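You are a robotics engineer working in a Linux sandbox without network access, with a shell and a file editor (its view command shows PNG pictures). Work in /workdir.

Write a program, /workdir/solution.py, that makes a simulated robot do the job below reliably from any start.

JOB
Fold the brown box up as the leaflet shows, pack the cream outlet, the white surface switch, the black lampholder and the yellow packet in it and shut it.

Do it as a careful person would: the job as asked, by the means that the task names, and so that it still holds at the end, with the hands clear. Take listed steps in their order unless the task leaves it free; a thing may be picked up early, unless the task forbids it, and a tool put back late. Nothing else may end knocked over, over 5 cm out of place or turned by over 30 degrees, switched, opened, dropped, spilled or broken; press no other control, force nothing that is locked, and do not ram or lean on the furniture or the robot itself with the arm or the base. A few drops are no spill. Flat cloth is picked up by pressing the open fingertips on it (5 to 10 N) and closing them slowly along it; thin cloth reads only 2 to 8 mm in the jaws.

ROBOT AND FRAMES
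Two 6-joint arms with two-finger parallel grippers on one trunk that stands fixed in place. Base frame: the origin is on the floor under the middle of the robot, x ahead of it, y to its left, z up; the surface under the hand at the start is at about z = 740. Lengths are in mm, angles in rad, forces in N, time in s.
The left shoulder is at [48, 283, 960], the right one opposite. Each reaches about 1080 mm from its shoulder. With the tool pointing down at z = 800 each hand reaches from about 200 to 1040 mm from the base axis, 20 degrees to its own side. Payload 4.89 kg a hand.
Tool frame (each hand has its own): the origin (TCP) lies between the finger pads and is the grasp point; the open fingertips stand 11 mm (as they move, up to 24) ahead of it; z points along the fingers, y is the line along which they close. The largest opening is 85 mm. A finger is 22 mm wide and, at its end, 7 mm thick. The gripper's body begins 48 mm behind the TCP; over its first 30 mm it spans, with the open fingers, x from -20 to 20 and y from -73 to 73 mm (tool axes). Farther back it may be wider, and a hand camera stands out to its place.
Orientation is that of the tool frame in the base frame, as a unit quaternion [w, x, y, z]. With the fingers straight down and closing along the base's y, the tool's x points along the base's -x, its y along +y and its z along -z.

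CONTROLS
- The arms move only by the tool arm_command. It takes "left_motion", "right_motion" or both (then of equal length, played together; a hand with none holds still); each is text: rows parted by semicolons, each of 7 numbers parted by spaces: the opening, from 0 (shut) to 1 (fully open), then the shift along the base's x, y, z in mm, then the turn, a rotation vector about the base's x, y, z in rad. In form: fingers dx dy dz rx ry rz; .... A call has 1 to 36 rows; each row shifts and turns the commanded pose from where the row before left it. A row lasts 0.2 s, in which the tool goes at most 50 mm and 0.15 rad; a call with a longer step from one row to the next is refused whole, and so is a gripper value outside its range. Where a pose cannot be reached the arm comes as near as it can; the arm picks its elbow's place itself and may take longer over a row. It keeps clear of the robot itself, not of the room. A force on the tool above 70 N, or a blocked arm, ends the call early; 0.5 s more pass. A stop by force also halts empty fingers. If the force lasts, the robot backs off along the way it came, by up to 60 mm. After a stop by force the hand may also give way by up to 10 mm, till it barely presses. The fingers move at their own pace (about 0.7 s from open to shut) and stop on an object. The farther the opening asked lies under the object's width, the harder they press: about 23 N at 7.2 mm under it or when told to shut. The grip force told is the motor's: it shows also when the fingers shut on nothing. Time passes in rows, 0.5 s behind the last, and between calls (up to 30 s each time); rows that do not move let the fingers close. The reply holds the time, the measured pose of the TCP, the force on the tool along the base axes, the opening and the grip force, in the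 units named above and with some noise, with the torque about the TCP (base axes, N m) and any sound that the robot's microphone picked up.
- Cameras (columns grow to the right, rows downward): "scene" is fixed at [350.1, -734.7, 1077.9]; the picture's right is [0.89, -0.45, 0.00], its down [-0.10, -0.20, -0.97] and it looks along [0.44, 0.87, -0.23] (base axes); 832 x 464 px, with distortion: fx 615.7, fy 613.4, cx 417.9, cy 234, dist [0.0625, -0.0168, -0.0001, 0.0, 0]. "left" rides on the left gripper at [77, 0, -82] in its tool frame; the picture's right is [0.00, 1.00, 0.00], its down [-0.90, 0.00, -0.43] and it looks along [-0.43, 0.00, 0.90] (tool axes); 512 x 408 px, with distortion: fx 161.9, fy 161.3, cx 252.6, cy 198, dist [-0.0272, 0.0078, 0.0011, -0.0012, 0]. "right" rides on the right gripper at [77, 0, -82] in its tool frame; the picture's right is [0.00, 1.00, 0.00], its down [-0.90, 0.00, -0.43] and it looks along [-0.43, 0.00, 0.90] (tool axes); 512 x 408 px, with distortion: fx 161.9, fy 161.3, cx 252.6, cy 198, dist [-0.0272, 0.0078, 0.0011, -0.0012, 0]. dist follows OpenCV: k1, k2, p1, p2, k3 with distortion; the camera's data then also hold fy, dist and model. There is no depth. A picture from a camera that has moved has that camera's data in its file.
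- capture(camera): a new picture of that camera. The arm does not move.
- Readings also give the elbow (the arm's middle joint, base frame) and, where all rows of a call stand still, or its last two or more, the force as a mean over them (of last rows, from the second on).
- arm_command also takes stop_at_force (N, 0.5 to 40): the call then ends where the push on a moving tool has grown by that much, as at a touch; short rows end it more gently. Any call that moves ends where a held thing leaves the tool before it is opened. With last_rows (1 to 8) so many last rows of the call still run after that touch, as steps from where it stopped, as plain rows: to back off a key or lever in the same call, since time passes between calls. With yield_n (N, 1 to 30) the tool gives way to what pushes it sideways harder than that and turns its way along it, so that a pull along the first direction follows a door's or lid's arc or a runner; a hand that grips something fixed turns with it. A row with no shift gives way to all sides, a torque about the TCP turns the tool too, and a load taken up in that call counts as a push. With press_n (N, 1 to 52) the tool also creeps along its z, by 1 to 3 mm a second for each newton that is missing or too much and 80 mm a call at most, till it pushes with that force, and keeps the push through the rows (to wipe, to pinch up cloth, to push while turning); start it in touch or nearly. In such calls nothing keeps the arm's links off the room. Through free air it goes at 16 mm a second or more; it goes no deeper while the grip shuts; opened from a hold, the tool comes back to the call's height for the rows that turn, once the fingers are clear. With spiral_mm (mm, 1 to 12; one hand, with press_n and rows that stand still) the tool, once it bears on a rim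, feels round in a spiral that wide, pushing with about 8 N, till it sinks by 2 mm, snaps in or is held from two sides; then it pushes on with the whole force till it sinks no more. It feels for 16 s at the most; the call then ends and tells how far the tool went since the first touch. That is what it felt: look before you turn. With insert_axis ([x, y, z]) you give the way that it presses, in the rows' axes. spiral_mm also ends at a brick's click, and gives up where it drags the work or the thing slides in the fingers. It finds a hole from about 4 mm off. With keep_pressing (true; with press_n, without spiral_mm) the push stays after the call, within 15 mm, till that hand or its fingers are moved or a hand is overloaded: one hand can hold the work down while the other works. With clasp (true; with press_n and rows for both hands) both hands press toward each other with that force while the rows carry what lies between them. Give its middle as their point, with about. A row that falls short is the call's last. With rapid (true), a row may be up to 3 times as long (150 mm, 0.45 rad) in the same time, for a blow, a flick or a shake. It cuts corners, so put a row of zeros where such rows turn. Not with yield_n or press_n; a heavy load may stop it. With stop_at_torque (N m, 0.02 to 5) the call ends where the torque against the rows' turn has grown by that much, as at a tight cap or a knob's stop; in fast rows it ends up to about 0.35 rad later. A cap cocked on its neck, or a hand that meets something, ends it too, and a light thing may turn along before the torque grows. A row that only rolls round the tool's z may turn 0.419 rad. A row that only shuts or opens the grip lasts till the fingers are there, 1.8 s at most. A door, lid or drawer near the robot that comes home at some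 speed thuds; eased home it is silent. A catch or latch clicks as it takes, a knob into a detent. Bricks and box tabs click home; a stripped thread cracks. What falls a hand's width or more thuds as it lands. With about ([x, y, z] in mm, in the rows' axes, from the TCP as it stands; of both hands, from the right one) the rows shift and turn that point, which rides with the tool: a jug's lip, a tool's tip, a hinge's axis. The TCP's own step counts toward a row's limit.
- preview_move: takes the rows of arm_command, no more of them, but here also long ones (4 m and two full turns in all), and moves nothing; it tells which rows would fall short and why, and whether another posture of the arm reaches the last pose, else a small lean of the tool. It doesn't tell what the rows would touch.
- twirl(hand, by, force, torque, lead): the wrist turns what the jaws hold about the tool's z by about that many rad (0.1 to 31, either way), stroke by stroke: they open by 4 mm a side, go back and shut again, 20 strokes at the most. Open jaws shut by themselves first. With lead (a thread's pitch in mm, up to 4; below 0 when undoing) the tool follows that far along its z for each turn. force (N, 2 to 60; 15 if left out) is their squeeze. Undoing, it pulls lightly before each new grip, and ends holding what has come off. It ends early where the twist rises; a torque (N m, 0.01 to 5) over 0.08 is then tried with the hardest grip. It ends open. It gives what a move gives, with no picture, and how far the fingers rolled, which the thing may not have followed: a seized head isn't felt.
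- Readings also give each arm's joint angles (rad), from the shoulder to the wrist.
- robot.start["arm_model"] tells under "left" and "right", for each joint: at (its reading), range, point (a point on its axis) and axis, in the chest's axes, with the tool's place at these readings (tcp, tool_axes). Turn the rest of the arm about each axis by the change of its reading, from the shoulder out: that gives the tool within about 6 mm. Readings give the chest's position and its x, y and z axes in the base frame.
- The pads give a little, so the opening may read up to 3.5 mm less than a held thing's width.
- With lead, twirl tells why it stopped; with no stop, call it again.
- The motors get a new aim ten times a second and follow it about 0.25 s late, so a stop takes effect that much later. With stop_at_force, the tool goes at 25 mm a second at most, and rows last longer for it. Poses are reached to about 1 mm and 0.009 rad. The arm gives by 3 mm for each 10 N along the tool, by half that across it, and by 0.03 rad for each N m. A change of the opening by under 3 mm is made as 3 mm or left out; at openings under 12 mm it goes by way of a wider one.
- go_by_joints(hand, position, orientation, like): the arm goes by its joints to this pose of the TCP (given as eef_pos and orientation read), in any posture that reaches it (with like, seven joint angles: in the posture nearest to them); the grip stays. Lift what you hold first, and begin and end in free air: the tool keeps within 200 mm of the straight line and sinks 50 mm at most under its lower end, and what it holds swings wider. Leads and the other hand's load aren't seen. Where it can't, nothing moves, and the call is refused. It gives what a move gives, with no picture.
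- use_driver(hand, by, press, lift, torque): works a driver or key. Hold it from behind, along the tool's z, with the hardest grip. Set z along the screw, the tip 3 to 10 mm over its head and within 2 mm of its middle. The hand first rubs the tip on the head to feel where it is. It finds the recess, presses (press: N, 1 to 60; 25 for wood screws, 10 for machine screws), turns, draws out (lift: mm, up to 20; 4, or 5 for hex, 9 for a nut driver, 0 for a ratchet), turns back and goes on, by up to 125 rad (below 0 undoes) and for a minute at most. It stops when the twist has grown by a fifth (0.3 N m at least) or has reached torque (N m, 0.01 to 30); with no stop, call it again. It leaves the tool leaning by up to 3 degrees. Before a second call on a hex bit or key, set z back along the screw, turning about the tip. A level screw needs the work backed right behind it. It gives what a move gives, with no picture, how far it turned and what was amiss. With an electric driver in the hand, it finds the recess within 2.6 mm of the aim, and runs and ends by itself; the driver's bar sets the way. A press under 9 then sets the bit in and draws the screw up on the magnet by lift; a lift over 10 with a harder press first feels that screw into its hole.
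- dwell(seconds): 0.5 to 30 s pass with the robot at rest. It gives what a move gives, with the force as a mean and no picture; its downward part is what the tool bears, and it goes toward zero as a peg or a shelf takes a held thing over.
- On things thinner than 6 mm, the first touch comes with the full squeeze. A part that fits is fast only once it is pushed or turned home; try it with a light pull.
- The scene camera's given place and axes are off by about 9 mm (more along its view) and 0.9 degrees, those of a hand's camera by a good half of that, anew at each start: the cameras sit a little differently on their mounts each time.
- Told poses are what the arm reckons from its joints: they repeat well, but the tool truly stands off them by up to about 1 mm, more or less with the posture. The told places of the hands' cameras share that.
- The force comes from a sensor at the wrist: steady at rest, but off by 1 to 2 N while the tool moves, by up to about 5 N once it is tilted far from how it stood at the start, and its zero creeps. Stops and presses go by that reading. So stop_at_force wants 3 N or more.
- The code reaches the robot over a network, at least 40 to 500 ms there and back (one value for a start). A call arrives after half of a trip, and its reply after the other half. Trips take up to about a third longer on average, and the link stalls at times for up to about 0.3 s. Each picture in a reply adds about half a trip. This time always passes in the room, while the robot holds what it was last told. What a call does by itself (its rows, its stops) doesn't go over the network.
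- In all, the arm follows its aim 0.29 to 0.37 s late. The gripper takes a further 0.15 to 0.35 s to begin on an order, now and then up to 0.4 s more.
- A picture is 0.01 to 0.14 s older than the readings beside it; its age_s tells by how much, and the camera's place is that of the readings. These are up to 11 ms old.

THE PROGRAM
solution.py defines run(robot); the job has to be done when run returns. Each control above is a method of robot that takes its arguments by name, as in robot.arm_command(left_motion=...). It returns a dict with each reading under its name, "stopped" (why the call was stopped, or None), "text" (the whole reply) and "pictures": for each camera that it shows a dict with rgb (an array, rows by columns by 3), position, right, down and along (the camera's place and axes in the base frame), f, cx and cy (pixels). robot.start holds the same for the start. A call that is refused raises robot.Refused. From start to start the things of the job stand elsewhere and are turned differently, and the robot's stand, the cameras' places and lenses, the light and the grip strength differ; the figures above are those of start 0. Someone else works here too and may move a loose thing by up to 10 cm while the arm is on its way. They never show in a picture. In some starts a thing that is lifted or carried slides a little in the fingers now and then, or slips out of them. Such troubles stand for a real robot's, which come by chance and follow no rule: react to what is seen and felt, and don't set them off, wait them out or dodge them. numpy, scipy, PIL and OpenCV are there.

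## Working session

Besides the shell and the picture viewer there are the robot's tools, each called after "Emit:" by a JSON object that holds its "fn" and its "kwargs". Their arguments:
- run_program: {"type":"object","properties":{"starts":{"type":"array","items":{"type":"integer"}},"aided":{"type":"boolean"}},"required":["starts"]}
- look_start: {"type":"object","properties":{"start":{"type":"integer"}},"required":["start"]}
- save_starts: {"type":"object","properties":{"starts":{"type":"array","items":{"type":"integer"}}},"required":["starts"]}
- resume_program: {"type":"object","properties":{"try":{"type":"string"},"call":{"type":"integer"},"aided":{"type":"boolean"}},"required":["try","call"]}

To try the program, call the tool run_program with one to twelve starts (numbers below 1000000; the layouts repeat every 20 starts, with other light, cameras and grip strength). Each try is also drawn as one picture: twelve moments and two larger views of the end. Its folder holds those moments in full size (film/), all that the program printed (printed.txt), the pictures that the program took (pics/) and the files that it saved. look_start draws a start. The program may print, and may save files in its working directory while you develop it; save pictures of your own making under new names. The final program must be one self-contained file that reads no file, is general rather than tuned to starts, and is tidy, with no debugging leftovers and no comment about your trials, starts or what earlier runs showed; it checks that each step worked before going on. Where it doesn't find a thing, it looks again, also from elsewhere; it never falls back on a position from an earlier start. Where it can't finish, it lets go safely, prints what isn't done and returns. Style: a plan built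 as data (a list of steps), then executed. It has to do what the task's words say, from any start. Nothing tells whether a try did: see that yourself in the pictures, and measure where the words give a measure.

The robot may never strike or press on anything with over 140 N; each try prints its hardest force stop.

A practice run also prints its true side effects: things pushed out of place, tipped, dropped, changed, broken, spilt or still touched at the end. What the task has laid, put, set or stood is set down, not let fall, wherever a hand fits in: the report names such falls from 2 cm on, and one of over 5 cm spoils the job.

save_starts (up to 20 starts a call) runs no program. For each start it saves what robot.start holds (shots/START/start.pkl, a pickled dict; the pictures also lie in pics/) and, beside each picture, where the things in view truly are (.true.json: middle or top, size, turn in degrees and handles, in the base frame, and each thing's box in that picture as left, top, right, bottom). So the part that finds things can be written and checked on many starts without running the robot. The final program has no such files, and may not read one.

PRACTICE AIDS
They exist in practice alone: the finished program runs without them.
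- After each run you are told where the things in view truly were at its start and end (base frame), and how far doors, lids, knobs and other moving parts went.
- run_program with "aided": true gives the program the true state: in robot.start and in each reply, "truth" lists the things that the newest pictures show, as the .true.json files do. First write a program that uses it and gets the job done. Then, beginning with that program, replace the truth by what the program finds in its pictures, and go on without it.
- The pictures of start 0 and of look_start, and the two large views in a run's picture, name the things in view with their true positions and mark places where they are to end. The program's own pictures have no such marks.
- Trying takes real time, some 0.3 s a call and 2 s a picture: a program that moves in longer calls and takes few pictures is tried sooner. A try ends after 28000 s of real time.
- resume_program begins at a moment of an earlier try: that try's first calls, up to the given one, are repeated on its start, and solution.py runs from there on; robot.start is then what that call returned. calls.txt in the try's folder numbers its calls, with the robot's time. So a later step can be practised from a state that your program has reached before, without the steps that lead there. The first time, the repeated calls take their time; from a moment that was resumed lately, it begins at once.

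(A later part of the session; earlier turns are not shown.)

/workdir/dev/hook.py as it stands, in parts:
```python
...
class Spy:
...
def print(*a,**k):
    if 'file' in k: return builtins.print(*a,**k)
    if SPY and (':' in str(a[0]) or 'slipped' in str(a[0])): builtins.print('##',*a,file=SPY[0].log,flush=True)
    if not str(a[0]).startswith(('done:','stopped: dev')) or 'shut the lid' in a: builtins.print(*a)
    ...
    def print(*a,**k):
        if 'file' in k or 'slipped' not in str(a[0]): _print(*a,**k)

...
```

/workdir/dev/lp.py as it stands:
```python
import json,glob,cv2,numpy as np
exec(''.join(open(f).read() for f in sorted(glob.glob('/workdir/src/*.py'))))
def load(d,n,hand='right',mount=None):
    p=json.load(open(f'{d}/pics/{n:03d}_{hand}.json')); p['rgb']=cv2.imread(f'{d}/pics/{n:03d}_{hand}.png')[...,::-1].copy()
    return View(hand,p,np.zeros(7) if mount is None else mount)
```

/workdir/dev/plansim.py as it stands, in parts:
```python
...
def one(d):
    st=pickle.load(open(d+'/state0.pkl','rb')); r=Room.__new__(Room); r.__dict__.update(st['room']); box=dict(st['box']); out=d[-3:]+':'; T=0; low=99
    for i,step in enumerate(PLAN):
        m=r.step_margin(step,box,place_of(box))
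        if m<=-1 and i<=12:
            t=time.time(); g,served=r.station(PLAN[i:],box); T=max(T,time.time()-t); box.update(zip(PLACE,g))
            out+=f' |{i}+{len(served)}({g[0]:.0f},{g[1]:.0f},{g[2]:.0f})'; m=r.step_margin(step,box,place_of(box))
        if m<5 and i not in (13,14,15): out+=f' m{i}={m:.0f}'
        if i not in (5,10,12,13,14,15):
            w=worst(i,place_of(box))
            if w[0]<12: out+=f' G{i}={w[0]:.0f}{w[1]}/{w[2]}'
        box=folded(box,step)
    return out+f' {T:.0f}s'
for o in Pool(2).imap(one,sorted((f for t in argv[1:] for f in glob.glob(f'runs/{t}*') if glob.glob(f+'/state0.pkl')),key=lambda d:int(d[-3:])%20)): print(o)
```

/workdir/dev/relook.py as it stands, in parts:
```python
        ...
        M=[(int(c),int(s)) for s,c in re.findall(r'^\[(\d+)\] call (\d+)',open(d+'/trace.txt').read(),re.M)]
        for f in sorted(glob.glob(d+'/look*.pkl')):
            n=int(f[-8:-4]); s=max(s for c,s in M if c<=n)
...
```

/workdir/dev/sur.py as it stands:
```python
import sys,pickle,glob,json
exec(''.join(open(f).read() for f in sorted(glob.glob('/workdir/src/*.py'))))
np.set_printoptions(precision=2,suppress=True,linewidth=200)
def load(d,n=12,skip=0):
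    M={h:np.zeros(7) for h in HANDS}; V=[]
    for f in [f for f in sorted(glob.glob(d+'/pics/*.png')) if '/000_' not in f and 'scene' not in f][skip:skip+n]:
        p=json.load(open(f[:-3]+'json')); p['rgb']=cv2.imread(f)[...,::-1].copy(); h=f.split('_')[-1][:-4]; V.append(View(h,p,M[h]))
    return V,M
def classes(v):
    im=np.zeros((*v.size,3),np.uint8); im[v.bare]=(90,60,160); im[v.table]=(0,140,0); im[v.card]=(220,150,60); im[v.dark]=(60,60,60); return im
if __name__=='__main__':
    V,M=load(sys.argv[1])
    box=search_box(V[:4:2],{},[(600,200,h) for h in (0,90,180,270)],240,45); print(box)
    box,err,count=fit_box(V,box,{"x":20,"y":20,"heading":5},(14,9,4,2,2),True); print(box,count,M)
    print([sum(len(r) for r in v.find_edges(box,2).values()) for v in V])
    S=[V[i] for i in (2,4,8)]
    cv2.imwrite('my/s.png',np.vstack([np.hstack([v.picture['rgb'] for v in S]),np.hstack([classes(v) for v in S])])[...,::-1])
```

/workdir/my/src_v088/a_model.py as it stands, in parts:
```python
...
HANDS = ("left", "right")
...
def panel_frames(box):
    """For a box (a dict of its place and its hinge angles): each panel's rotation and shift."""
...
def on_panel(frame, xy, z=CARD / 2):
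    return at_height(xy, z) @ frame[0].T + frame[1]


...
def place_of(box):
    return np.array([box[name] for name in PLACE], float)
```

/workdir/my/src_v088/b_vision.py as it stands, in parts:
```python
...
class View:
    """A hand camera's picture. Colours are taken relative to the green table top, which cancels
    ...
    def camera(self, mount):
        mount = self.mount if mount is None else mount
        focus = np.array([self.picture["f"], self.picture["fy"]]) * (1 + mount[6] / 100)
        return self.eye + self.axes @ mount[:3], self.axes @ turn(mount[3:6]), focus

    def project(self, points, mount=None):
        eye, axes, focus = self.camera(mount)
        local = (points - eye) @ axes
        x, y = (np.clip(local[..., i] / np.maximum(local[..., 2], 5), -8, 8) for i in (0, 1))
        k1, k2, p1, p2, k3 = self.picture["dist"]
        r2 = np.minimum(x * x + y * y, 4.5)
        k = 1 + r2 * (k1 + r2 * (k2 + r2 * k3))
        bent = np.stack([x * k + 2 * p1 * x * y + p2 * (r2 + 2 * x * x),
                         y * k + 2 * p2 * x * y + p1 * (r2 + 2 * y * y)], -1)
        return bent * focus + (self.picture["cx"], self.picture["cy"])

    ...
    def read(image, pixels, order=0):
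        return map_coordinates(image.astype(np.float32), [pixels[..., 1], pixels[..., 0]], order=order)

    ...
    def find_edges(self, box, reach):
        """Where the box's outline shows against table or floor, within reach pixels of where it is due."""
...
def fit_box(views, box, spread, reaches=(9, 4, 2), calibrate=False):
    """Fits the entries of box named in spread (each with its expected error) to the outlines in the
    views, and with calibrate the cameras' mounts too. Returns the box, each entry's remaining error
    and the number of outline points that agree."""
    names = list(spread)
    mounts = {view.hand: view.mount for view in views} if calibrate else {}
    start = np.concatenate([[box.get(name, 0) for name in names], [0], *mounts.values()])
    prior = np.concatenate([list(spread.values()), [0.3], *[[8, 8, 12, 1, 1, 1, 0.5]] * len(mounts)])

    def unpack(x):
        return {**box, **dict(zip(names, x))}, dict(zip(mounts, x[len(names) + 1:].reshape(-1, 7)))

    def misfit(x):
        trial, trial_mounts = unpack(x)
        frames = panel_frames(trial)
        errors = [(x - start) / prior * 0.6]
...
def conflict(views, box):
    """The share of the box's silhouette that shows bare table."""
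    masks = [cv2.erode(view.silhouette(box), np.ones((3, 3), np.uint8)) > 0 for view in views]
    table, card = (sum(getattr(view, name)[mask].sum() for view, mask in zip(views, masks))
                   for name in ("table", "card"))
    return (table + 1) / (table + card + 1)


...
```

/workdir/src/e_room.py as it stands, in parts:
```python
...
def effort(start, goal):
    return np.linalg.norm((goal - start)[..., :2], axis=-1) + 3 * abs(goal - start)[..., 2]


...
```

View /workdir/my/a.png

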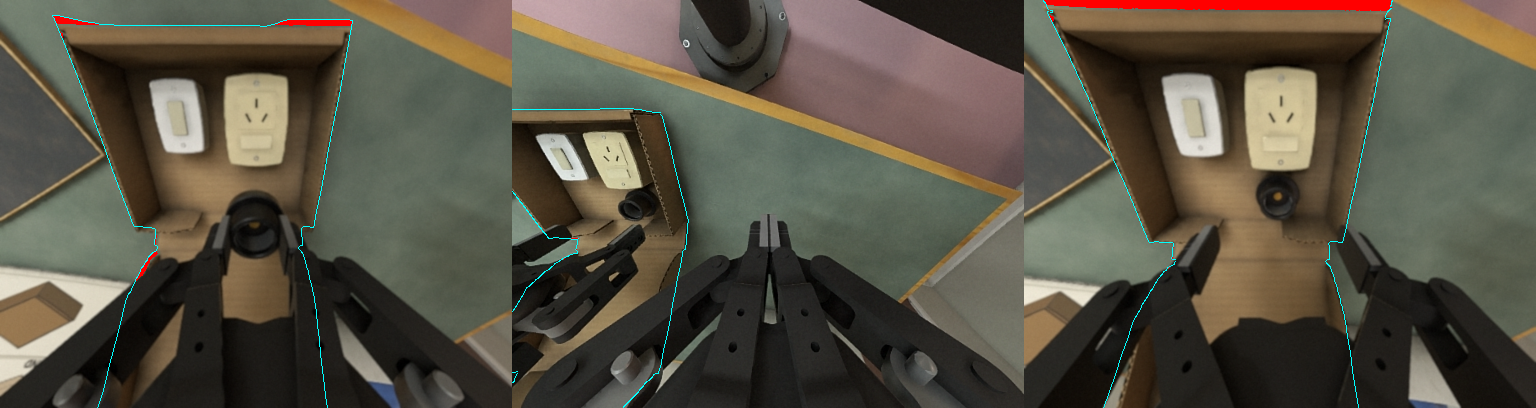

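```bash
cd /workdir && sed -n 103,140p src/b_vision.py; for s in 500 504 516; do cat runs/08[89]_start$s/pics/000_right.json | cut -c140-; echo; done
cat > /tmp/t10.py <<'E'
import sys,json,glob,pickle
src=''.join(open(f).read() for f in sorted(glob.glob('/workdir/src/*.py')))
src=src.replace('return bent * focus + (self.picture["cx"], self.picture["cy"])','m=self.mount if mount is None else mount\n        return bent * (1+r2*m[9]/100)[...,None] * focus + (self.picture["cx"]+m[7], self.picture["cy"]+m[8])')
src=src.replace('[[8, 8, 12, 1, 1, 1, 0.5]]','[PRI]').replace('reshape(-1, 7)','reshape(-1, 10)')
exec(src)
from multiprocessing import Pool
np.set_printoptions(precision=1,suppress=True,linewidth=220)
TR={500:(719,238),501:(487,47),502:(623,175),503:(683,255),504:(496,105),505:(547,238),506:(572,191),507:(503,207),508:(671,130),509:(683,151),510:(678,210),512:(548,36)}
def one(s):
    global PRI
    d=glob.glob(f'runs/08[89]_start{s}')[0]; o=''
    for PRI in ([8,8,12,1,1,1,.5,1e-3,1e-3,1e-3],[8,8,12,1,1,1,1,3,3,1]):
        M={h:np.zeros(10) for h in HANDS}; V=[]
        for f in [f for f in sorted(glob.glob(d+'/pics/*.png')) if '/000_' not in f and 'scene' not in f][:12]:
            p=json.load(open(f[:-3]+'json')); p['rgb']=cv2.imread(f)[...,::-1].copy(); h=f.split('_')[-1][:-4]; V.append(View(h,p,M[h]))
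        box=pickle.load(open(d+'/state0.pkl','rb'))['box']
        box,err,count=fit_box(V,box,{"x":20,"y":20,"heading":5},(14,9,4,2,2),True)
        fr=panel_frames(box); res=np.concatenate([np.sum((v.project(on_panel(fr[n],r[:,:2],r[:,2]))-r[:,3:5])*r[:,5:7],1) for v in V for n,r in v.find_edges(box,2).items()])
        o+=f"{s} {place_of(box)[:2]-TR[s]} n{count} mad{np.median(abs(res-np.median(res))):.3f} {M['right']}\n"
    return o
for o in Pool(2).imap(one,TR): print(o,end='')
E
OMP_NUM_THREADS=1 python /tmp/t10.py
```

```text
def fit_box(views, box, spread, reaches=(9, 4, 2), calibrate=False):
    """Fits the entries of box named in spread (each with its expected error) to the outlines in the
    views, and with calibrate the cameras' mounts too. Returns the box, each entry's remaining error
    and the number of outline points that agree."""
    names = list(spread)
    mounts = {view.hand: view.mount for view in views} if calibrate else {}
    start = np.concatenate([[box.get(name, 0) for name in names], [0], *mounts.values()])
    prior = np.concatenate([list(spread.values()), [0.3], *[[8, 8, 12, 1, 1, 1, 0.5]] * len(mounts)])

    def unpack(x):
        return {**box, **dict(zip(names, x))}, dict(zip(mounts, x[len(names) + 1:].reshape(-1, 7)))

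    def misfit(x):
        trial, trial_mounts = unpack(x)
        frames = panel_frames(trial)
        errors = [(x - start) / prior * 0.6]
        for view, seen, rows in edges:
            points = np.vstack([on_panel(frames[name], r[:, :2], r[:, 2]) for name, r in seen.items()])
            pixels = view.project(points, trial_mounts.get(view.hand))
            off = np.sum((rows[:, 3:5] - pixels) * rows[:, 5:], 1) - x[len(names)]
            errors.append(np.sign(off) * soft * np.sqrt(np.log1p((off / soft) ** 2)))
        return np.concatenate(errors)

    x = start
    for reach in reaches:
        edges = [(view, view.find_edges(unpack(x)[0], reach)) for view in views]
        edges = [(view, seen, np.vstack(list(seen.values()))) for view, seen in edges if seen]
        soft = reach / 3
        result = least_squares(misfit, x, x_scale=prior, max_nfev=15)
        x = result.x
        for hand, mount in unpack(x)[1].items():
            mounts[hand][:] = mount
    error = np.sqrt(np.diag(np.linalg.inv(result.jac.T @ result.jac + np.diag(1e-3 / prior ** 2))))
    return unpack(x)[0], dict(zip(names, error)), int(np.sum(abs(result.fun[len(x):]) < 0.75))


def search(views, pattern, colour, start, shift, swing):
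    """The place, within shift and swing of start, where colour(view) is high at the pattern's first
5], "f": 161.9, "cx": 252.6, "cy": 198.0, "fy": 161.3, "dist": [-0.0272, 0.0078, 0.0011, -0.0012, 0], "model": "radial", "age_s": 0.038}

, "f": 161.9, "cx": 252.6, "cy": 198.0, "fy": 161.3, "dist": [-0.0272, 0.0078, 0.0011, -0.0012, 0], "model": "radial", "age_s": 0.037}

], "f": 161.9, "cx": 252.6, "cy": 198.0, "fy": 161.3, "dist": [-0.0272, 0.0078, 0.0011, -0.0012, 0], "model": "radial", "age_s": 0.033}

500 [ 0.  -1.2] n3189 mad0.116 [-1.3  0.2  0.2 -0.2  0.4 -0.8  0.1 -0.  -0.   0. ]
500 [-0.  -1.2] n3192 mad0.083 [-1.5 -0.2  0.6 -0.   0.4 -0.8  0.1 -0.4 -0.9  0. ]
501 [-0.9 -0.6] n2885 mad0.110 [-1.3  6.5 -1.8 -0.3  0.3  0.5 -0.3 -0.  -0.   0. ]
501 [-0.8 -0.6] n2886 mad0.100 [-1.4  6.4 -1.9 -0.2  0.3  0.5 -0.3 -0.2 -0.1  0. ]
502 [-1.  -0.5] n3020 mad0.107 [ 1.9 -0.2 -6.7 -0.4 -0.4  0.1 -0.2 -0.  -0.  -0. ]
502 [-0.9 -0.4] n3028 mad0.081 [ 2.1 -0.6 -6.6 -0.5 -0.5  0.1 -0.1 -0.3  0.  -0.3]
503 [-0.8  0.6] n3132 mad0.099 [-1.2 -7.9 -7.5  0.4 -0.4  0.1 -0.  -0.   0.  -0. ]
503 [-0.6  0.6] n3133 mad0.088 [-1.2 -7.9 -7.5  0.3 -0.5  0.1  0.1 -0.2  0.3 -0.2]
504 [-1.3  1. ] n2942 mad0.152 [-0.3  5.   5.8  0.3  0.4  0.1 -1.  -0.   0.  -0. ]
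504 [-0.4 -0.1] n3030 mad0.122 [-2.2  2.6  3.7  0.   0.4  0.1 -0.2 -0.7 -0.1 -0.1]
505 [-0.1  0.4] n3135 mad0.087 [ 3.8 -0.9 -0.9 -0.3 -0.   0.1  0.2  0.  -0.  -0. ]
505 [-0.   0.5] n3137 mad0.074 [ 3.9 -1.1 -1.  -0.4 -0.1  0.1  0.3 -0.1  0.1 -0.1]
506 [ 0.2 -0.9] n3201 mad0.101 [-1.7  0.1  1.5  0.4  0.4 -0.4 -0.2 -0.  -0.  -0. ]
506 [ 0.4 -0.9] n3202 mad0.072 [-1.9 -0.4  1.5  0.4  0.3 -0.4 -0.  -0.5 -0.2 -0.2]
507 [ 0.2 -0.5] n3052 mad0.104 [-6.5 -1.7 12.1  0.   0.2  0.3 -0.3 -0.  -0.  -0. ]
507 [ 0.3 -0.5] n3051 mad0.085 [-6.4 -2.4 12.2 -0.   0.1  0.2 -0.1 -0.4 -0.5 -0.2]
508 [-0.9  0.9] n3329 mad0.085 [ 2.9 -1.8  2.2 -0.3 -0.4 -0.5 -0.1 -0.  -0.  -0. ]
508 [-0.8  0.9] n3329 mad0.072 [ 2.7 -2.   2.4 -0.3 -0.4 -0.5  0.  -0.3 -0.1 -0.1]
509 [-0.2 -0.3] n3248 mad0.084 [-4.6 -2.7  0.8 -0.   0.2 -0.5 -0.1 -0.  -0.  -0. ]
509 [-0.2 -0.2] n3251 mad0.066 [-4.5 -2.8  1.1 -0.   0.2 -0.5 -0.1 -0.2  0.  -0.1]
510 [-0.3 -0.6] n2871 mad0.119 [-3.4 -2.8  6.1  0.7  0.3  0.  -0.9 -0.  -0.  -0. ]
510 [ 0.  -0.7] n2897 mad0.135 [-4.6 -4.8  4.2  0.6  0.2 -0.1  0.1 -1.1 -1.  -0.3]
512 [-0.6  0.3] n2998 mad0.113 [-0.6  1.4 14.  -0.4  0.3 -0.2 -0.2 -0.   0.   0. ]
512 [-0.5  0.3] n2999 mad0.094 [-1.1  1.5 13.5 -0.5  0.2 -0.1  0.  -0.4  0.4 -0. ]
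```

```bash
cd /workdir && cat > /tmp/t11.py <<'E'
import sys; argv=sys.argv; __name__='x'
exec(open('/workdir/dev/sur.py').read()); __name__='__main__'
from multiprocessing import Pool
def one(s):
    d=glob.glob(f'runs/08[89]_start{s}')[0]; V,M=load(d); st=pickle.load(open(d+'/state0.pkl','rb'))
    for h in M: M[h][:]=st['mounts'][h]
    box=st['box']; fr=panel_frames(box); o=f"{s} zoom {M['left'][6]:.2f} {M['right'][6]:.2f} "
    for v in V:
        E=v.find_edges(box,4)
        if not E: o+=' -'; continue
        res=np.concatenate([np.sum((v.project(on_panel(fr[n],r[:,:2],r[:,2]))-r[:,3:5])*r[:,5:7],1) for n,r in E.items()])
        o+=f" {v.hand[0]}{np.median(abs(res-np.median(res))):.2f}"
    return o+f" age {V[-1].picture['age_s']}"
for o in Pool(2).imap(one,[441,*range(500,518),519]): print(o)
E
OMP_NUM_THREADS=1 python /tmp/t11.py; head -45 runs/089_start504/calls.txt | awk '{printf "%s:%.1f%s ",$1,$2-t,substr($4,1,1)} {t=$2}'; for f in $(ls runs/089_start504/pics/*right.json | sed -n 2,7p); do echo; echo -n $(basename $f); cut -c1-130 $f; grep -o '"age_s.*' $f; done
```

```text
441 zoom -0.02 0.19  l0.09 r0.04 l0.09 r0.06 l0.13 l0.47 l0.37 l0.09 r0.08 r0.27 r0.34 r0.16 age 0.052
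500 zoom 0.18 0.13  l0.09 r0.12 l0.11 r0.07 l0.10 l0.11 l0.17 l0.09 r0.07 r0.13 r0.11 r0.21 age 0.045
501 zoom 0.11 -0.28  l0.08 r0.05 l0.10 r0.06 l0.08 l0.17 l0.24 l0.11 r0.07 r0.29 r0.25 r0.06 age 0.017
502 zoom -0.29 -0.22  l0.13 r0.06 l0.13 r0.07 l0.10 l0.13 l0.14 l0.09 r0.08 r0.11 r0.14 r0.10 age 0.108
503 zoom 0.12 -0.02  l0.06 r0.10 l0.10 r0.06 l0.06 l0.08 l0.10 l0.09 r0.10 r0.21 r0.13 r0.12 age 0.041
504 zoom -0.08 -0.96  l0.08 r0.10 l0.13 r0.09 l0.06 l0.24 l0.26 l0.09 r0.23 r1.45 r0.21 r0.07 age 0.027
505 zoom 0.15 0.16  l0.07 r0.06 l0.07 r0.07 l0.07 l0.10 l0.10 l0.08 r0.09 r0.12 r0.08 r0.13 age 0.031
506 zoom 0.15 -0.24  l0.07 r0.06 l0.12 r0.08 l0.12 l0.07 l0.12 l0.08 r0.12 r0.13 r0.11 r0.08 age 0.049
507 zoom 0.01 -0.27  l0.06 r0.07 l0.10 r0.06 l0.09 l0.13 l0.17 l0.09 r0.09 r0.16 r0.08 r0.09 age 0.031
508 zoom 0.01 -0.05  l0.10 r0.05 l0.06 r0.06 l0.08 l0.10 l0.12 l0.10 r0.09 r0.09 r0.10 r0.06 age 0.036
509 zoom -0.14 -0.06  l0.09 r0.07 l0.08 r0.05 l0.07 l0.11 l0.11 l0.09 r0.08 r0.08 r0.11 r0.06 age 0.052
510 zoom -0.22 -0.93  l0.07 r0.09 l0.05 r0.08 l0.07 l0.13 l0.13 l0.07 r0.23 r0.74 r0.40 r0.22 age 0.08
511 zoom -0.02 -0.17  l0.04 r0.07 l0.05 r0.07 l0.07 l0.15 l0.10 l0.11 r0.08 r0.11 r0.14 r0.10 age 0.04
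512 zoom 0.21 -0.17  l0.08 r0.07 l0.10 r0.08 l0.07 l0.13 l0.23 l0.10 r0.09 r0.11 r0.28 r0.11 age 0.044
513 zoom -0.00 0.02  l0.09 r0.08 l0.09 r0.07 l0.09 l0.07 l0.11 l0.09 r0.09 r0.11 r0.10 r0.11 age 0.036
514 zoom -0.23 0.17  l0.06 r0.07 l0.07 r0.12 l0.07 l0.20 l0.18 l0.08 r0.07 r0.14 r0.12 r0.08 age 0.022
515 zoom 0.11 -0.18  l0.06 r0.10 l0.08 r0.06 l0.07 l0.10 l0.17 l0.07 r0.07 r0.16 r0.11 r0.08 age 0.028
516 zoom 0.10 -0.20  l0.10 r0.05 l0.12 r0.04 l0.07 l0.11 l0.10 l0.08 r0.11 r0.09 r0.08 r0.09 age 0.047
517 zoom 0.01 0.23  l0.10 r0.05 l0.08 r0.06 l0.08 l0.14 l0.14 l0.11 r0.09 r0.08 r0.13 r0.08 age 0.023
519 zoom -0.03 -0.04  l0.08 r0.05 l0.12 r0.06 l0.09 l0.17 l0.23 l0.08 r0.05 r0.22 r0.21 r0.06 age 0.039
1:1.7a 2:2.6a 3:0.3c 4:0.5c 5:2.6a 6:0.3c 7:0.5c 8:3.8a 9:2.0a 10:0.3c 11:3.7a 12:0.3c 13:6.4a 14:0.3c 15:3.7a 16:0.3c 17:3.4a 18:3.0a 19:0.3c 20:3.9a 21:0.3c 22:6.2a 23:0.3c 24:3.7a 25:0.4c 26:3.3a 27:11.3a 28:1.5a 29:1.6a 30:3.2a 31:2.6a 32:2.2a 33:0.3c 34:0.4c 35:3.1a 36:3.4a 37:1.3a 38:3.2a 39:4.8a 40:1.6a 41:4.0a 42:2.5a 43:1.6a 44:2.6a 45:3.5a 
004_right.json{"position": [643.2, -169.9, 1167.2], "right": [0.0015, 1.0, -0.0017], "down": [0.9028, -0.0007, 0.4301], "along": [0.4301, -0.002
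"age_s": 0.028}

008_right.json{"position": [393.7, -169.8, 1167.7], "right": [0.0012, 1.0, -0.0016], "down": [0.9028, -0.0004, 0.4301], "along": [0.4301, -0.002
"age_s": 0.024}

024_right.json{"position": [469.0, 108.1, 1073.1], "right": [0.0014, 1.0, -0.0019], "down": [0.9006, -0.0005, 0.4346], "along": [0.4346, -0.0023
"age_s": 0.036}

027_right.json{"position": [525.6, 163.4, 994.2], "right": [1.0, 0.0032, -0.0013], "down": [0.0034, -0.9029, 0.43], "along": [0.0002, -0.43, -0.
"age_s": 0.046}

030_right.json{"position": [526.2, 51.0, 994.6], "right": [-1.0, 0.0033, -0.0015], "down": [0.0023, 0.9043, 0.4268], "along": [0.0027, 0.4268, -
"age_s": 0.044}

032_right.json{"position": [469.2, 108.2, 932.5], "right": [0.0014, 1.0, 0.0003], "down": [0.9024, -0.0014, 0.431], "along": [0.431, -0.0004, -0
"age_s": 0.027}
```

```bash
cd /workdir && cat > /tmp/t12.py <<'E'
import sys; argv=sys.argv; __name__='x'
exec(open('/workdir/dev/sur.py').read()); __name__='__main__'
from multiprocessing import Pool
def one(s):
    d=glob.glob(f'runs/08[89]_start{s}')[0]; V,M=load(d); st=pickle.load(open(d+'/state0.pkl','rb'))
    for h in M: M[h][:]=st['mounts'][h]
    box=st['box']; o=f"{s} {M['right']}\n"
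    b,e,c=fit_box(V,box,{"x":20,"y":20,"heading":5},(9,4,2,2),True); o+=f" again {c} {place_of(b)} {M['right']}\n"
    W=V[:9]+V[10:]
    b,e,c=fit_box(W,box,{"x":20,"y":20,"heading":5},(9,4,2,2),True); o+=f" without {c} {place_of(b)} {M['right']}\n"
    for v in V[4:]: o+=f" {place_of(fit_box([v],b,dict(x=9,y=9,heading=3))[0])-place_of(b)}"
    return o
for o in Pool(2).imap(one,[504,510,441,501]): print(o)
E
OMP_NUM_THREADS=1 python /tmp/t12.py
```

```text
504 [-0.29  5.04  5.84  0.33  0.44  0.06 -0.96]
 again 2941 [494.71 106.02  -3.5 ] [-0.24  5.08  5.99  0.34  0.43  0.06 -1.01]
 without 2878 [494.55 106.35  -3.45] [ 0.16  6.3   6.74  0.45  0.44  0.02 -1.14]
 [ 0.3  -0.04 -0.04] [0.09 0.11 0.01] [-0.06  0.09  0.05] [-0.24  0.14 -0.04] [ 1.79 -0.5  -0.06] [ 2.93 -3.64  0.02] [-0.36 -0.21  0.07] [ 0.77  0.07 -0.05]
510 [-3.45 -2.83  6.05  0.73  0.3   0.03 -0.93]
 again 2871 [677.65 209.42   2.52] [-3.4  -2.78  6.2   0.74  0.29  0.04 -0.99]
 without 2782 [677.53 209.62   2.48] [-2.94 -1.86  6.7   0.84  0.25  0.06 -1.11]
 [ 0.05 -0.03 -0.03] [-0.05  0.08  0.01] [-0.14  0.06  0.05] [-0.34  0.06 -0.05] [ 1.27 -0.43 -0.06] [ 4.09 -1.27 -0.18] [-0.09 -0.41 -0.  ] [ 2.88  0.21 -0.04]
441 [-1.55  0.15  2.2  -0.15  0.2  -0.3   0.19]
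 again 2926 [486.82  47.18  -1.76] [-1.56  0.14  2.18 -0.16  0.2  -0.3   0.2 ]
 without 2663 [487.11  46.57  -1.76] [-2.56 -1.81  0.57 -0.37  0.23 -0.22  0.59]
 [-0.33 -0.16 -0.05] [ 0.4  -0.13  0.03] [ 0.52 -0.19  0.03] [-0.05  0.24 -0.02] [-1.19  0.12 -0.06] [-1.54  2.07  0.03] [-0.1   0.23  0.02] [-2.04  0.17 -0.07]
501 [-1.26  6.47 -1.81 -0.26  0.31  0.5  -0.28]
 again 2885 [486.08  46.37  -1.76] [-1.25  6.48 -1.78 -0.26  0.3   0.5  -0.29]
 without 2670 [485.94  46.07  -1.75] [-1.88  4.85 -3.37 -0.42  0.37  0.52  0.14]
 [ 0.15 -0.09 -0.05] [-0.17 -0.07  0.01] [-0.27 -0.11  0.05] [-0.66  0.18 -0.06] [-0.16  0.35 -0.  ] [0.2  1.63 0.03] [ 0.75 -0.04  0.04] [-0.51  0.04 -0.06]
```

```bash
cd /workdir && cat > /tmp/t13.py <<'E'
import sys,json,glob,pickle
src=''.join(open(f).read() for f in sorted(glob.glob('/workdir/src/*.py')))
src=src.replace('self.eye + self.axes @ mount[:3],','self.eye + self.axes @ mount[:3] + mount[7:],')
src=src.replace('[[8, 8, 12, 1, 1, 1, 0.5]]','[PRI]').replace('reshape(-1, 7)','reshape(-1, 10)')
exec(src)
from multiprocessing import Pool
np.set_printoptions(precision=2,suppress=True,linewidth=220)
def one(d):
    global PRI
    o=''; EE=[]
    for PRI in ([8,8,12,1,1,1,.5,1e-3,1e-3,1e-3],[8,8,12,1,1,1,.5,1,1,1e-3]):
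        M={h:np.zeros(10) for h in HANDS}; V=[]
        for f in [f for f in sorted(glob.glob(d+'/pics/*.png')) if '/000_' not in f and 'scene' not in f][:12]:
            p=json.load(open(f[:-3]+'json')); p['rgb']=cv2.imread(f)[...,::-1].copy(); h=f.split('_')[-1][:-4]; V.append(View(h,p,M[h]))
        box=pickle.load(open(d+'/state0.pkl','rb'))['box']
        box,err,count=fit_box(V,box,{"x":20,"y":20,"heading":5},(14,9,4,2,2),True); E=[]
        for f in sorted(glob.glob(d+'/look*.pkl')):
            L=pickle.load(open(f,'rb'))
            if L['place'] is None or L['hinges'] or effort(place_of(L['box']),L['place'])>20: continue
            W=[View(h,p,M[h]) for h,p,_ in L['views']]
            b=fit_box(W,L['box'],{n:4 for n in L['box']}|dict(x=8,y=8,heading=3))[0]; E.append([*(place_of(b)-L['place']),conflict(W,b)])
        E=np.array(E); n=np.hypot(*E[:,:2].T); EE.append(n)
        o+=f" | n{count} z{M['left'][6]:.1f},{M['right'][6]:.1f} err {n.mean():.2f} max {n.max():.1f} sd {np.hypot(*E[:,:2].std(0)):.2f} c{E[:,3].max():.3f}"
    return d[-3:]+o+f" {M['right'][7:9]-M['left'][7:9]}",EE
A=[]
for o,EE in Pool(2).imap(one,[d for t in ('079','087') for d in sorted(glob.glob(f'runs/{t}*')) if glob.glob(d+'/state0.pkl')]): print(o,flush=True); A.append(EE)
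for k in (0,1): print(np.percentile(np.concatenate([a[k] for a in A]),[50,90,99,100]))
E
OMP_NUM_THREADS=1 timeout 570 python /tmp/t13.py
```

```text
328 | n3343 z0.0,-0.1 err 0.80 max 1.9 sd 0.85 c0.001 | n3341 z0.1,-0.0 err 0.71 max 1.8 sd 0.79 c0.001 [0.28 0.31]
420 | n3201 z-0.1,0.2 err 1.02 max 3.1 sd 0.96 c0.002 | n3206 z0.0,0.2 err 0.82 max 3.1 sd 0.78 c0.002 [-0.16  1.06]
423 | n3166 z0.0,-0.0 err 1.37 max 3.5 sd 0.81 c0.002 | n3169 z0.2,0.0 err 1.24 max 2.4 sd 0.72 c0.001 [0.44 0.64]
430 | n2906 z0.1,-0.0 err 0.73 max 1.4 sd 0.74 c0.000 | n2905 z0.0,-0.1 err 0.64 max 1.2 sd 0.70 c0.000 [-0.52 -0.37]
431 | n3099 z0.0,0.1 err 0.76 max 1.9 sd 0.88 c0.000 | n3094 z0.0,0.1 err 0.77 max 2.0 sd 0.89 c0.000 [-0.13  0.14]
435 | n2986 z0.0,-0.1 err 0.97 max 2.2 sd 1.04 c0.001 | n2985 z0.1,-0.1 err 0.96 max 2.2 sd 1.06 c0.001 [0.72 0.18]
436 | n3159 z0.2,-0.1 err 0.64 max 1.5 sd 0.69 c0.003 | n3158 z0.1,-0.0 err 0.62 max 1.4 sd 0.60 c0.003 [-0.74  0.13]
439 | n2797 z-0.1,0.2 err 1.10 max 1.9 sd 0.89 c0.000 | n2804 z-0.1,0.2 err 0.99 max 1.9 sd 0.84 c0.000 [1.04 0.16]
444 | n3156 z-0.4,0.1 err 1.88 max 3.4 sd 0.98 c0.002 | n3205 z-0.1,-0.1 err 1.56 max 2.4 sd 0.65 c0.000 [1.67 0.46]
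446 | n3191 z-0.2,0.2 err 1.24 max 2.2 sd 1.21 c0.001 | n3199 z0.0,0.2 err 1.36 max 3.6 sd 1.20 c0.001 [0.87 0.12]
447 | n3095 z0.0,-0.1 err 1.43 max 4.4 sd 1.40 c0.001 | n3093 z-0.1,0.0 err 1.39 max 4.1 sd 1.32 c0.001 [-0.88  0.28]
449 | n3186 z0.3,-0.1 err 1.32 max 2.1 sd 0.98 c0.002 | n3183 z0.2,-0.1 err 1.21 max 2.0 sd 0.88 c0.002 [ 0.03 -0.86]
452 | n2616 z-0.2,0.2 err 0.77 max 1.8 sd 0.92 c0.003 | n2725 z-0.3,-0.1 err 0.71 max 1.6 sd 0.78 c0.001 [-1.3  -1.05]
454 | n3029 z-0.0,-0.0 err 0.78 max 2.1 sd 0.85 c0.003 | n3029 z-0.1,-0.1 err 0.77 max 2.1 sd 0.78 c0.003 [-0.28 -0.5 ]
457 | n3144 z-0.2,0.1 err 0.88 max 1.6 sd 0.94 c0.001 | n3142 z-0.1,0.1 err 0.83 max 1.5 sd 0.92 c0.003 [0.2 0.2]
[0.95 1.85 3.59 4.43]
[0.81 1.76 3.67 4.14]
```

```bash
cd /workdir && cat dev/build.sh && wc -l src/*.py && cat src/g_job.py
```

```text
#!/bin/bash
# build.sh            -> final program
# build.sh dev [until] -> with hooks;  build.sh res TRY STEP [until] -> resume (prints the call number)
cd /workdir
cat src/*.py > solution.py
if [ "$1" = dev ]; then echo "DEV=dict(drop=${DROP:-0},cross=${CROSS:-0},catch=${CATCH:-0},until=${2:-99},first=${3:-0})" >> solution.py; cat dev/hook.py >> solution.py; fi
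if [ "$1" = res ]; then d=$(ls -d runs/$2*); c=$(grep "^\[$3\] call" $d/trace.txt | awk '{print $3}'); echo "resume $d call $c"
  echo "DEV=dict(drop=${DROP:-0},cross=${CROSS:-0},catch=${CATCH:-0},first=$3,until=${4:-99},call=$c,state='/workdir/$d/state$3.pkl')" >> solution.py; cat dev/hook.py >> solution.py; fi
python -c "exec(open('solution.py').read())"
  149 src/a_model.py
  191 src/b_vision.py
   86 src/c_items.py
  163 src/d_arms.py
  139 src/e_room.py
  469 src/f_steps.py
  231 src/g_job.py
 1428 total


# -------------------------------------------------------------------------------- carrying it out

ATTEMPTS = 5


def one_by_one(move, first):
    """Moves one hand, then the other, and the first again in case the other arm was in its way."""
    with suppress(Failed):
        move(first)
    move(OTHER[first])
    move(first)


class Job:
    """Carries out the plan and keeps track of the box."""

    def __init__(self, robot):
        self.robot, self.arms = robot, Arms(robot)
        self.mounts = {hand: np.zeros(7) for hand in HANDS}
        self.box = self.board = self.room = None
        self.loaded, self.homes = False, {}

    def view(self, hand):
        return View(hand, self.robot.capture(camera=hand)["pictures"][hand], self.mounts[hand])

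    def keep(self, box):
        self.box, self.arms.place = box, place_of(box)

    def survey(self):
        """Finds the blank, calibrates the hand cameras on it and maps what stands round it."""
        arms = self.arms
        arms.travel(**{hand: arms.at(hand, z=HIGH) for hand in HANDS})
        for y in (30, 130, -70):
            views = []
            for x in (720, 470):
                arms.travel(**{hand: Pose(x, y + 200 * s, HIGH, width=OPEN) for hand, s in SIDE.items()})
                views += map(self.view, HANDS)
            place = place_of(search_box(views[::2], {}, grid([600], [200], [0, 90, 180, 270]), 240, 45))
            middle, close = lay((40, 0), place), []
            for hand, s in SIDE.items():
                away = middle - ARM_BASE[hand]
                x, y = ARM_BASE[hand] + away * min(1, 850 / np.linalg.norm(away))
                arms.go(OTHER[hand], Pose(470, middle[1] - s * 350, HIGH, width=OPEN))
                for roll, z in ((0, 240), (-90, 160), (90, 160), (0, 100)):
                    arms.go(hand, Pose(x + 20 * cos(roll), y + 20 * sin(roll), z, roll, width=OPEN))
                    close.append(self.view(hand))
                arms.go(hand, Pose(470, middle[1] + s * 350, HIGH, width=OPEN))
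            if self.calibrate(views + close, place):
                self.board = find_board(views[1::2])[1]
                self.room = Room(views + close, self.box, self.board)
                return
        raise Failed("the blank is not to be seen")

    def calibrate(self, views, place):
        """Fits the blank and the cameras' mounts to the views. Returns whether that worked.
        At a glance the blank looks the same end for end, so both ways round are tried."""
        for start in (place, (*lay((138, 0), place), wrap(place[2] + 180))):
            box, _, count = fit_box(views, dict(zip(PLACE, start)), {"x": 20, "y": 20, "heading": 5},
                                    (14, 9, 4, 2, 2), calibrate=True)
            if count > 1700:
                self.keep(box)
                return True
            for mount in self.mounts.values():
                mount[:] = 0
        return False

    def locate(self, views, box, hinges=()):
        """Measures the place of a box that is thought to be as given, and searches for it if it is
        not there. The named hinges may have any angle and are measured too. None if nothing fits."""
        spread = {name: 15 if name in hinges else 4 for name in box} | {"x": 8, "y": 8, "heading": 3}
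        for lost in (False, True):
            found = box = search_box(views, box, [place_of(box)], 120, 40) if lost else box
            if hinges:
                found = best_angles(views, box, hinges)
                rough = fit_box(views, found, spread, (9, 4))[0]
                found = best_angles(views, box | {name: rough[name] for name in PLACE}, hinges)
            found, error, count = fit_box(views, found, spread)
            if count > 40 and conflict(views, found) < 0.02 and max(error[name] for name in PLACE) < 2:
                return box | {name: found[name] for name in box if name in (*PLACE, *hinges, "back wall", "lid")}
        return None

    def look(self, box, hinges=(), views=()):
        """Measures the box from where the hands are, or else from higher up."""
        arms = self.arms
        for rise in (0, 70, 70):
            if rise:
                views = ()
                arms.travel(**{hand: arms.at(hand, z=arms.at(hand).z + rise) for hand in HANDS})
            found = self.locate([*views, *map(self.view, HANDS)], box, hinges)
            if found:
                return found
        raise Failed("the box is not to be seen")

    def follow_box(self):
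        """Looks whether the box is still in its place. Returns True if it has been moved."""
        box = self.look(self.box)
        moved = effort(place_of(box), self.arms.place) > 8
        if moved:
            self.keep(box)
        return moved

    def slide(self, goal):
        """Slides the box under two fingertips. They can only turn it while it moves, so they stir."""
        arms, start = self.arms, self.arms.place
        arms.go("left", Pose(0, 0, TRAVEL, width=OPEN), Pose(0, 0, 65, width=OPEN))
        arms.touch("left", Pose(0, 0, 12, width=OPEN), 8, 5)
        shift, swing = lay(goal[:2] - start[:2], (0, 0, -start[2])), goal[2] - start[2]
        rounds = np.ceil(max(abs(swing) - np.linalg.norm(shift) / 10, 0) / 5)
        way = []
        for t in np.linspace(0, 1, 2 + 10 * int(rounds)):
            radius = 9 * min(1, 3 * rounds * t, 3 * rounds * (1 - t))
            x, y = 1.08 * t * shift + lay((radius, 0), (0, 0, 360 * rounds * t))
            way.append(Pose(x, y, CARD - 4, 1.08 * t * swing, width=OPEN))
        arms.push("left", way[0], step=3, still=1)
        arms.push("left", *way[1:], step=10, swing=1.2, still=1)
        arms.go("left", arms.at("left", z=TRAVEL))
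        self.keep(self.box | dict(zip(PLACE, goal)))
        arms.go("left", Pose(40, 0, 170, width=OPEN))
        self.keep(self.look(self.box))

    def make_room(self, steps):
        """Slides the box to where the next steps have room, unless the first one has room as it is."""
        arms, room = self.arms, self.room
        if self.loaded or room.step_margin(steps[0], self.box, arms.place) > -1:
            return
        goal, served = room.station(steps, self.box)
        arms.go("right", arms.from_base(Pose(min(goal[0], self.box["x"]), min(goal[1], self.box["y"]) - 280, 230)))
        for _ in range(10):
            self.slide(room.next_place(self.box, goal))
            shapes = shapes_before(served, self.box)
            margin = min(room.step_margin(step, box, arms.place) for step, box in zip(served, shapes))
            if margin > 3 or effort(arms.place, goal) < 6:
                return
        if room.step_margin(steps[0], self.box, arms.place) < -10:
            raise Failed("the box does not slide to where there is room")

    def withdraw(self, hand, lookout):
        """Lifts a hand and takes it, on its own side, to where it sees the box."""
        arms, s = self.arms, SIDE[hand]
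        arms.let_go(hand)
        up = arms.at(hand, z=max(arms.at(hand).z, TRAVEL))
        arms.go(hand, up, up._replace(y=s * max(s * up.y, s * lookout.y)), lookout)

    def pin(self, step, force=35):
        """Pins the box with one hand, brings the working hand above its work and measures the box.
        The working arm reaches out last, for it would meet the other's wrist while that is up."""
        arms, hand, other, pin = self.arms, step.hand, OTHER[step.hand], step.hold[0]
        ready = step.work[0]._replace(z=max(TRAVEL, arms.at(hand).z))
        aside = ready._replace(y=SIDE[hand] * max(130, abs(ready.y)))
        arms.travel(**{hand: aside._replace(x=pin.x), other: pin._replace(y=SIDE[other] * 120, z=TRAVEL)})
        arms.go(other, pin._replace(z=TRAVEL), pin._replace(z=pin.z + 62))
        arms.press(other, pin, force, keep_pressing=True)
        arms.go(hand, aside, ready)
        before, on_lid = arms.place, pin.x > 131
        tipped = {"bottom": self.box.get("back wall", 0), "back wall": 0, "lid": 0} if on_lid else {}
        box = self.locate([self.view(hand) for hand in HANDS], self.box | tipped)
        if not box:
            raise Failed("the box is not to be seen")
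        self.keep(self.box | {name: box[name] for name in PLACE} if on_lid else box)
        if effort(before, arms.place) > 15:
            raise Failed("the box has been moved")

    def reach_for(self, hand, item, places, within):
        """Looks for a thing round each of the places and brings the open hand over it, till it is seen
        to lie where the hand came for. Returns the pose to grasp it in, or None if it is not found."""
        arms = self.arms
        for x, y in places:
            arms.go(hand, arms.at(hand, z=150), arms.from_base(Pose(x, y, 150, width=OPEN)))
            seen = spot_item(self.view(hand), item, (x, y), within)
            for _ in range(4):
                if seen is None or seen.x < self.room.edge:
                    break
                aimed = seen
                arms.go(hand, *[arms.from_base(aimed._replace(z=z, width=OPEN)) for z in (arms.at(hand).z, HOVER)])
                seen = spot_item(self.view(hand), item, aimed[:2], 130)
                if seen and np.hypot(seen.x - aimed.x, seen.y - aimed.y) < 10:
                    return arms.from_base(seen._replace(roll=aimed.roll + wrap(seen.roll - aimed.roll, item.period)))
        return None

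    def is_packed(self, hand, item):
        arms = self.arms
        arms.go(hand, arms.at(hand, z=max(HOVER, arms.at(hand).z)), Pose(*item.slot, HOVER, width=OPEN))
        self.follow_box()
        return spot_item(self.view(hand), item, arms.place[:2], 90) is not None

    def inspect(self, step):
        """Looks at the box and tells whether the step has had its effect."""
        if step.item:
            return self.is_packed(step.hand, step.item)
        one_by_one(lambda hand: self.withdraw(hand, lookouts(hand, *step.look)[0]), step.hand)
        views = [self.view(hand) for hand in HANDS]
        self.arms.travel(**{hand: lookouts(hand, *step.look)[1] for hand in HANDS})
        seen = self.look(folded(self.box, step), step.folds, views)
        done = all(fold.least <= seen[name] <= fold.most for name, fold in step.folds.items())
        self.keep(seen | step.sets if done else self.box | {name: seen[name] for name in (*PLACE, *step.folds)})
        return done

    def perform(self, steps):
        """Does the first of the steps, again if need be, until it is seen to be done."""
        step = steps[0]
        for _ in range(ATTEMPTS):
            self.make_room(steps)
            self.loaded |= step.item is not None
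            try:
                step.action(self, step)
            except Failed as trouble:
                print(f"{step.name}: {trouble}")
            if self.inspect(step):
                return
        raise Failed(f"{ATTEMPTS} attempts to {step.name} have failed")

    def lift_clear(self, hand):
        self.arms.let_go(hand)
        self.arms.go(hand, self.arms.at(hand, z=250))


def run(robot):
    job, steps = Job(robot), list(PLAN)
    try:
        job.survey()
        while steps:
            job.perform(steps)
            print("done:", steps.pop(0).name)
    except (Failed, robot.Refused) as trouble:
        print(f"stopped: {trouble}\nnot done: " + ", ".join(step.name for step in steps))
    try:
        one_by_one(job.lift_clear, "left")
    except (Failed, robot.Refused) as trouble:
        print(f"the hands are not clear: {trouble}")
```

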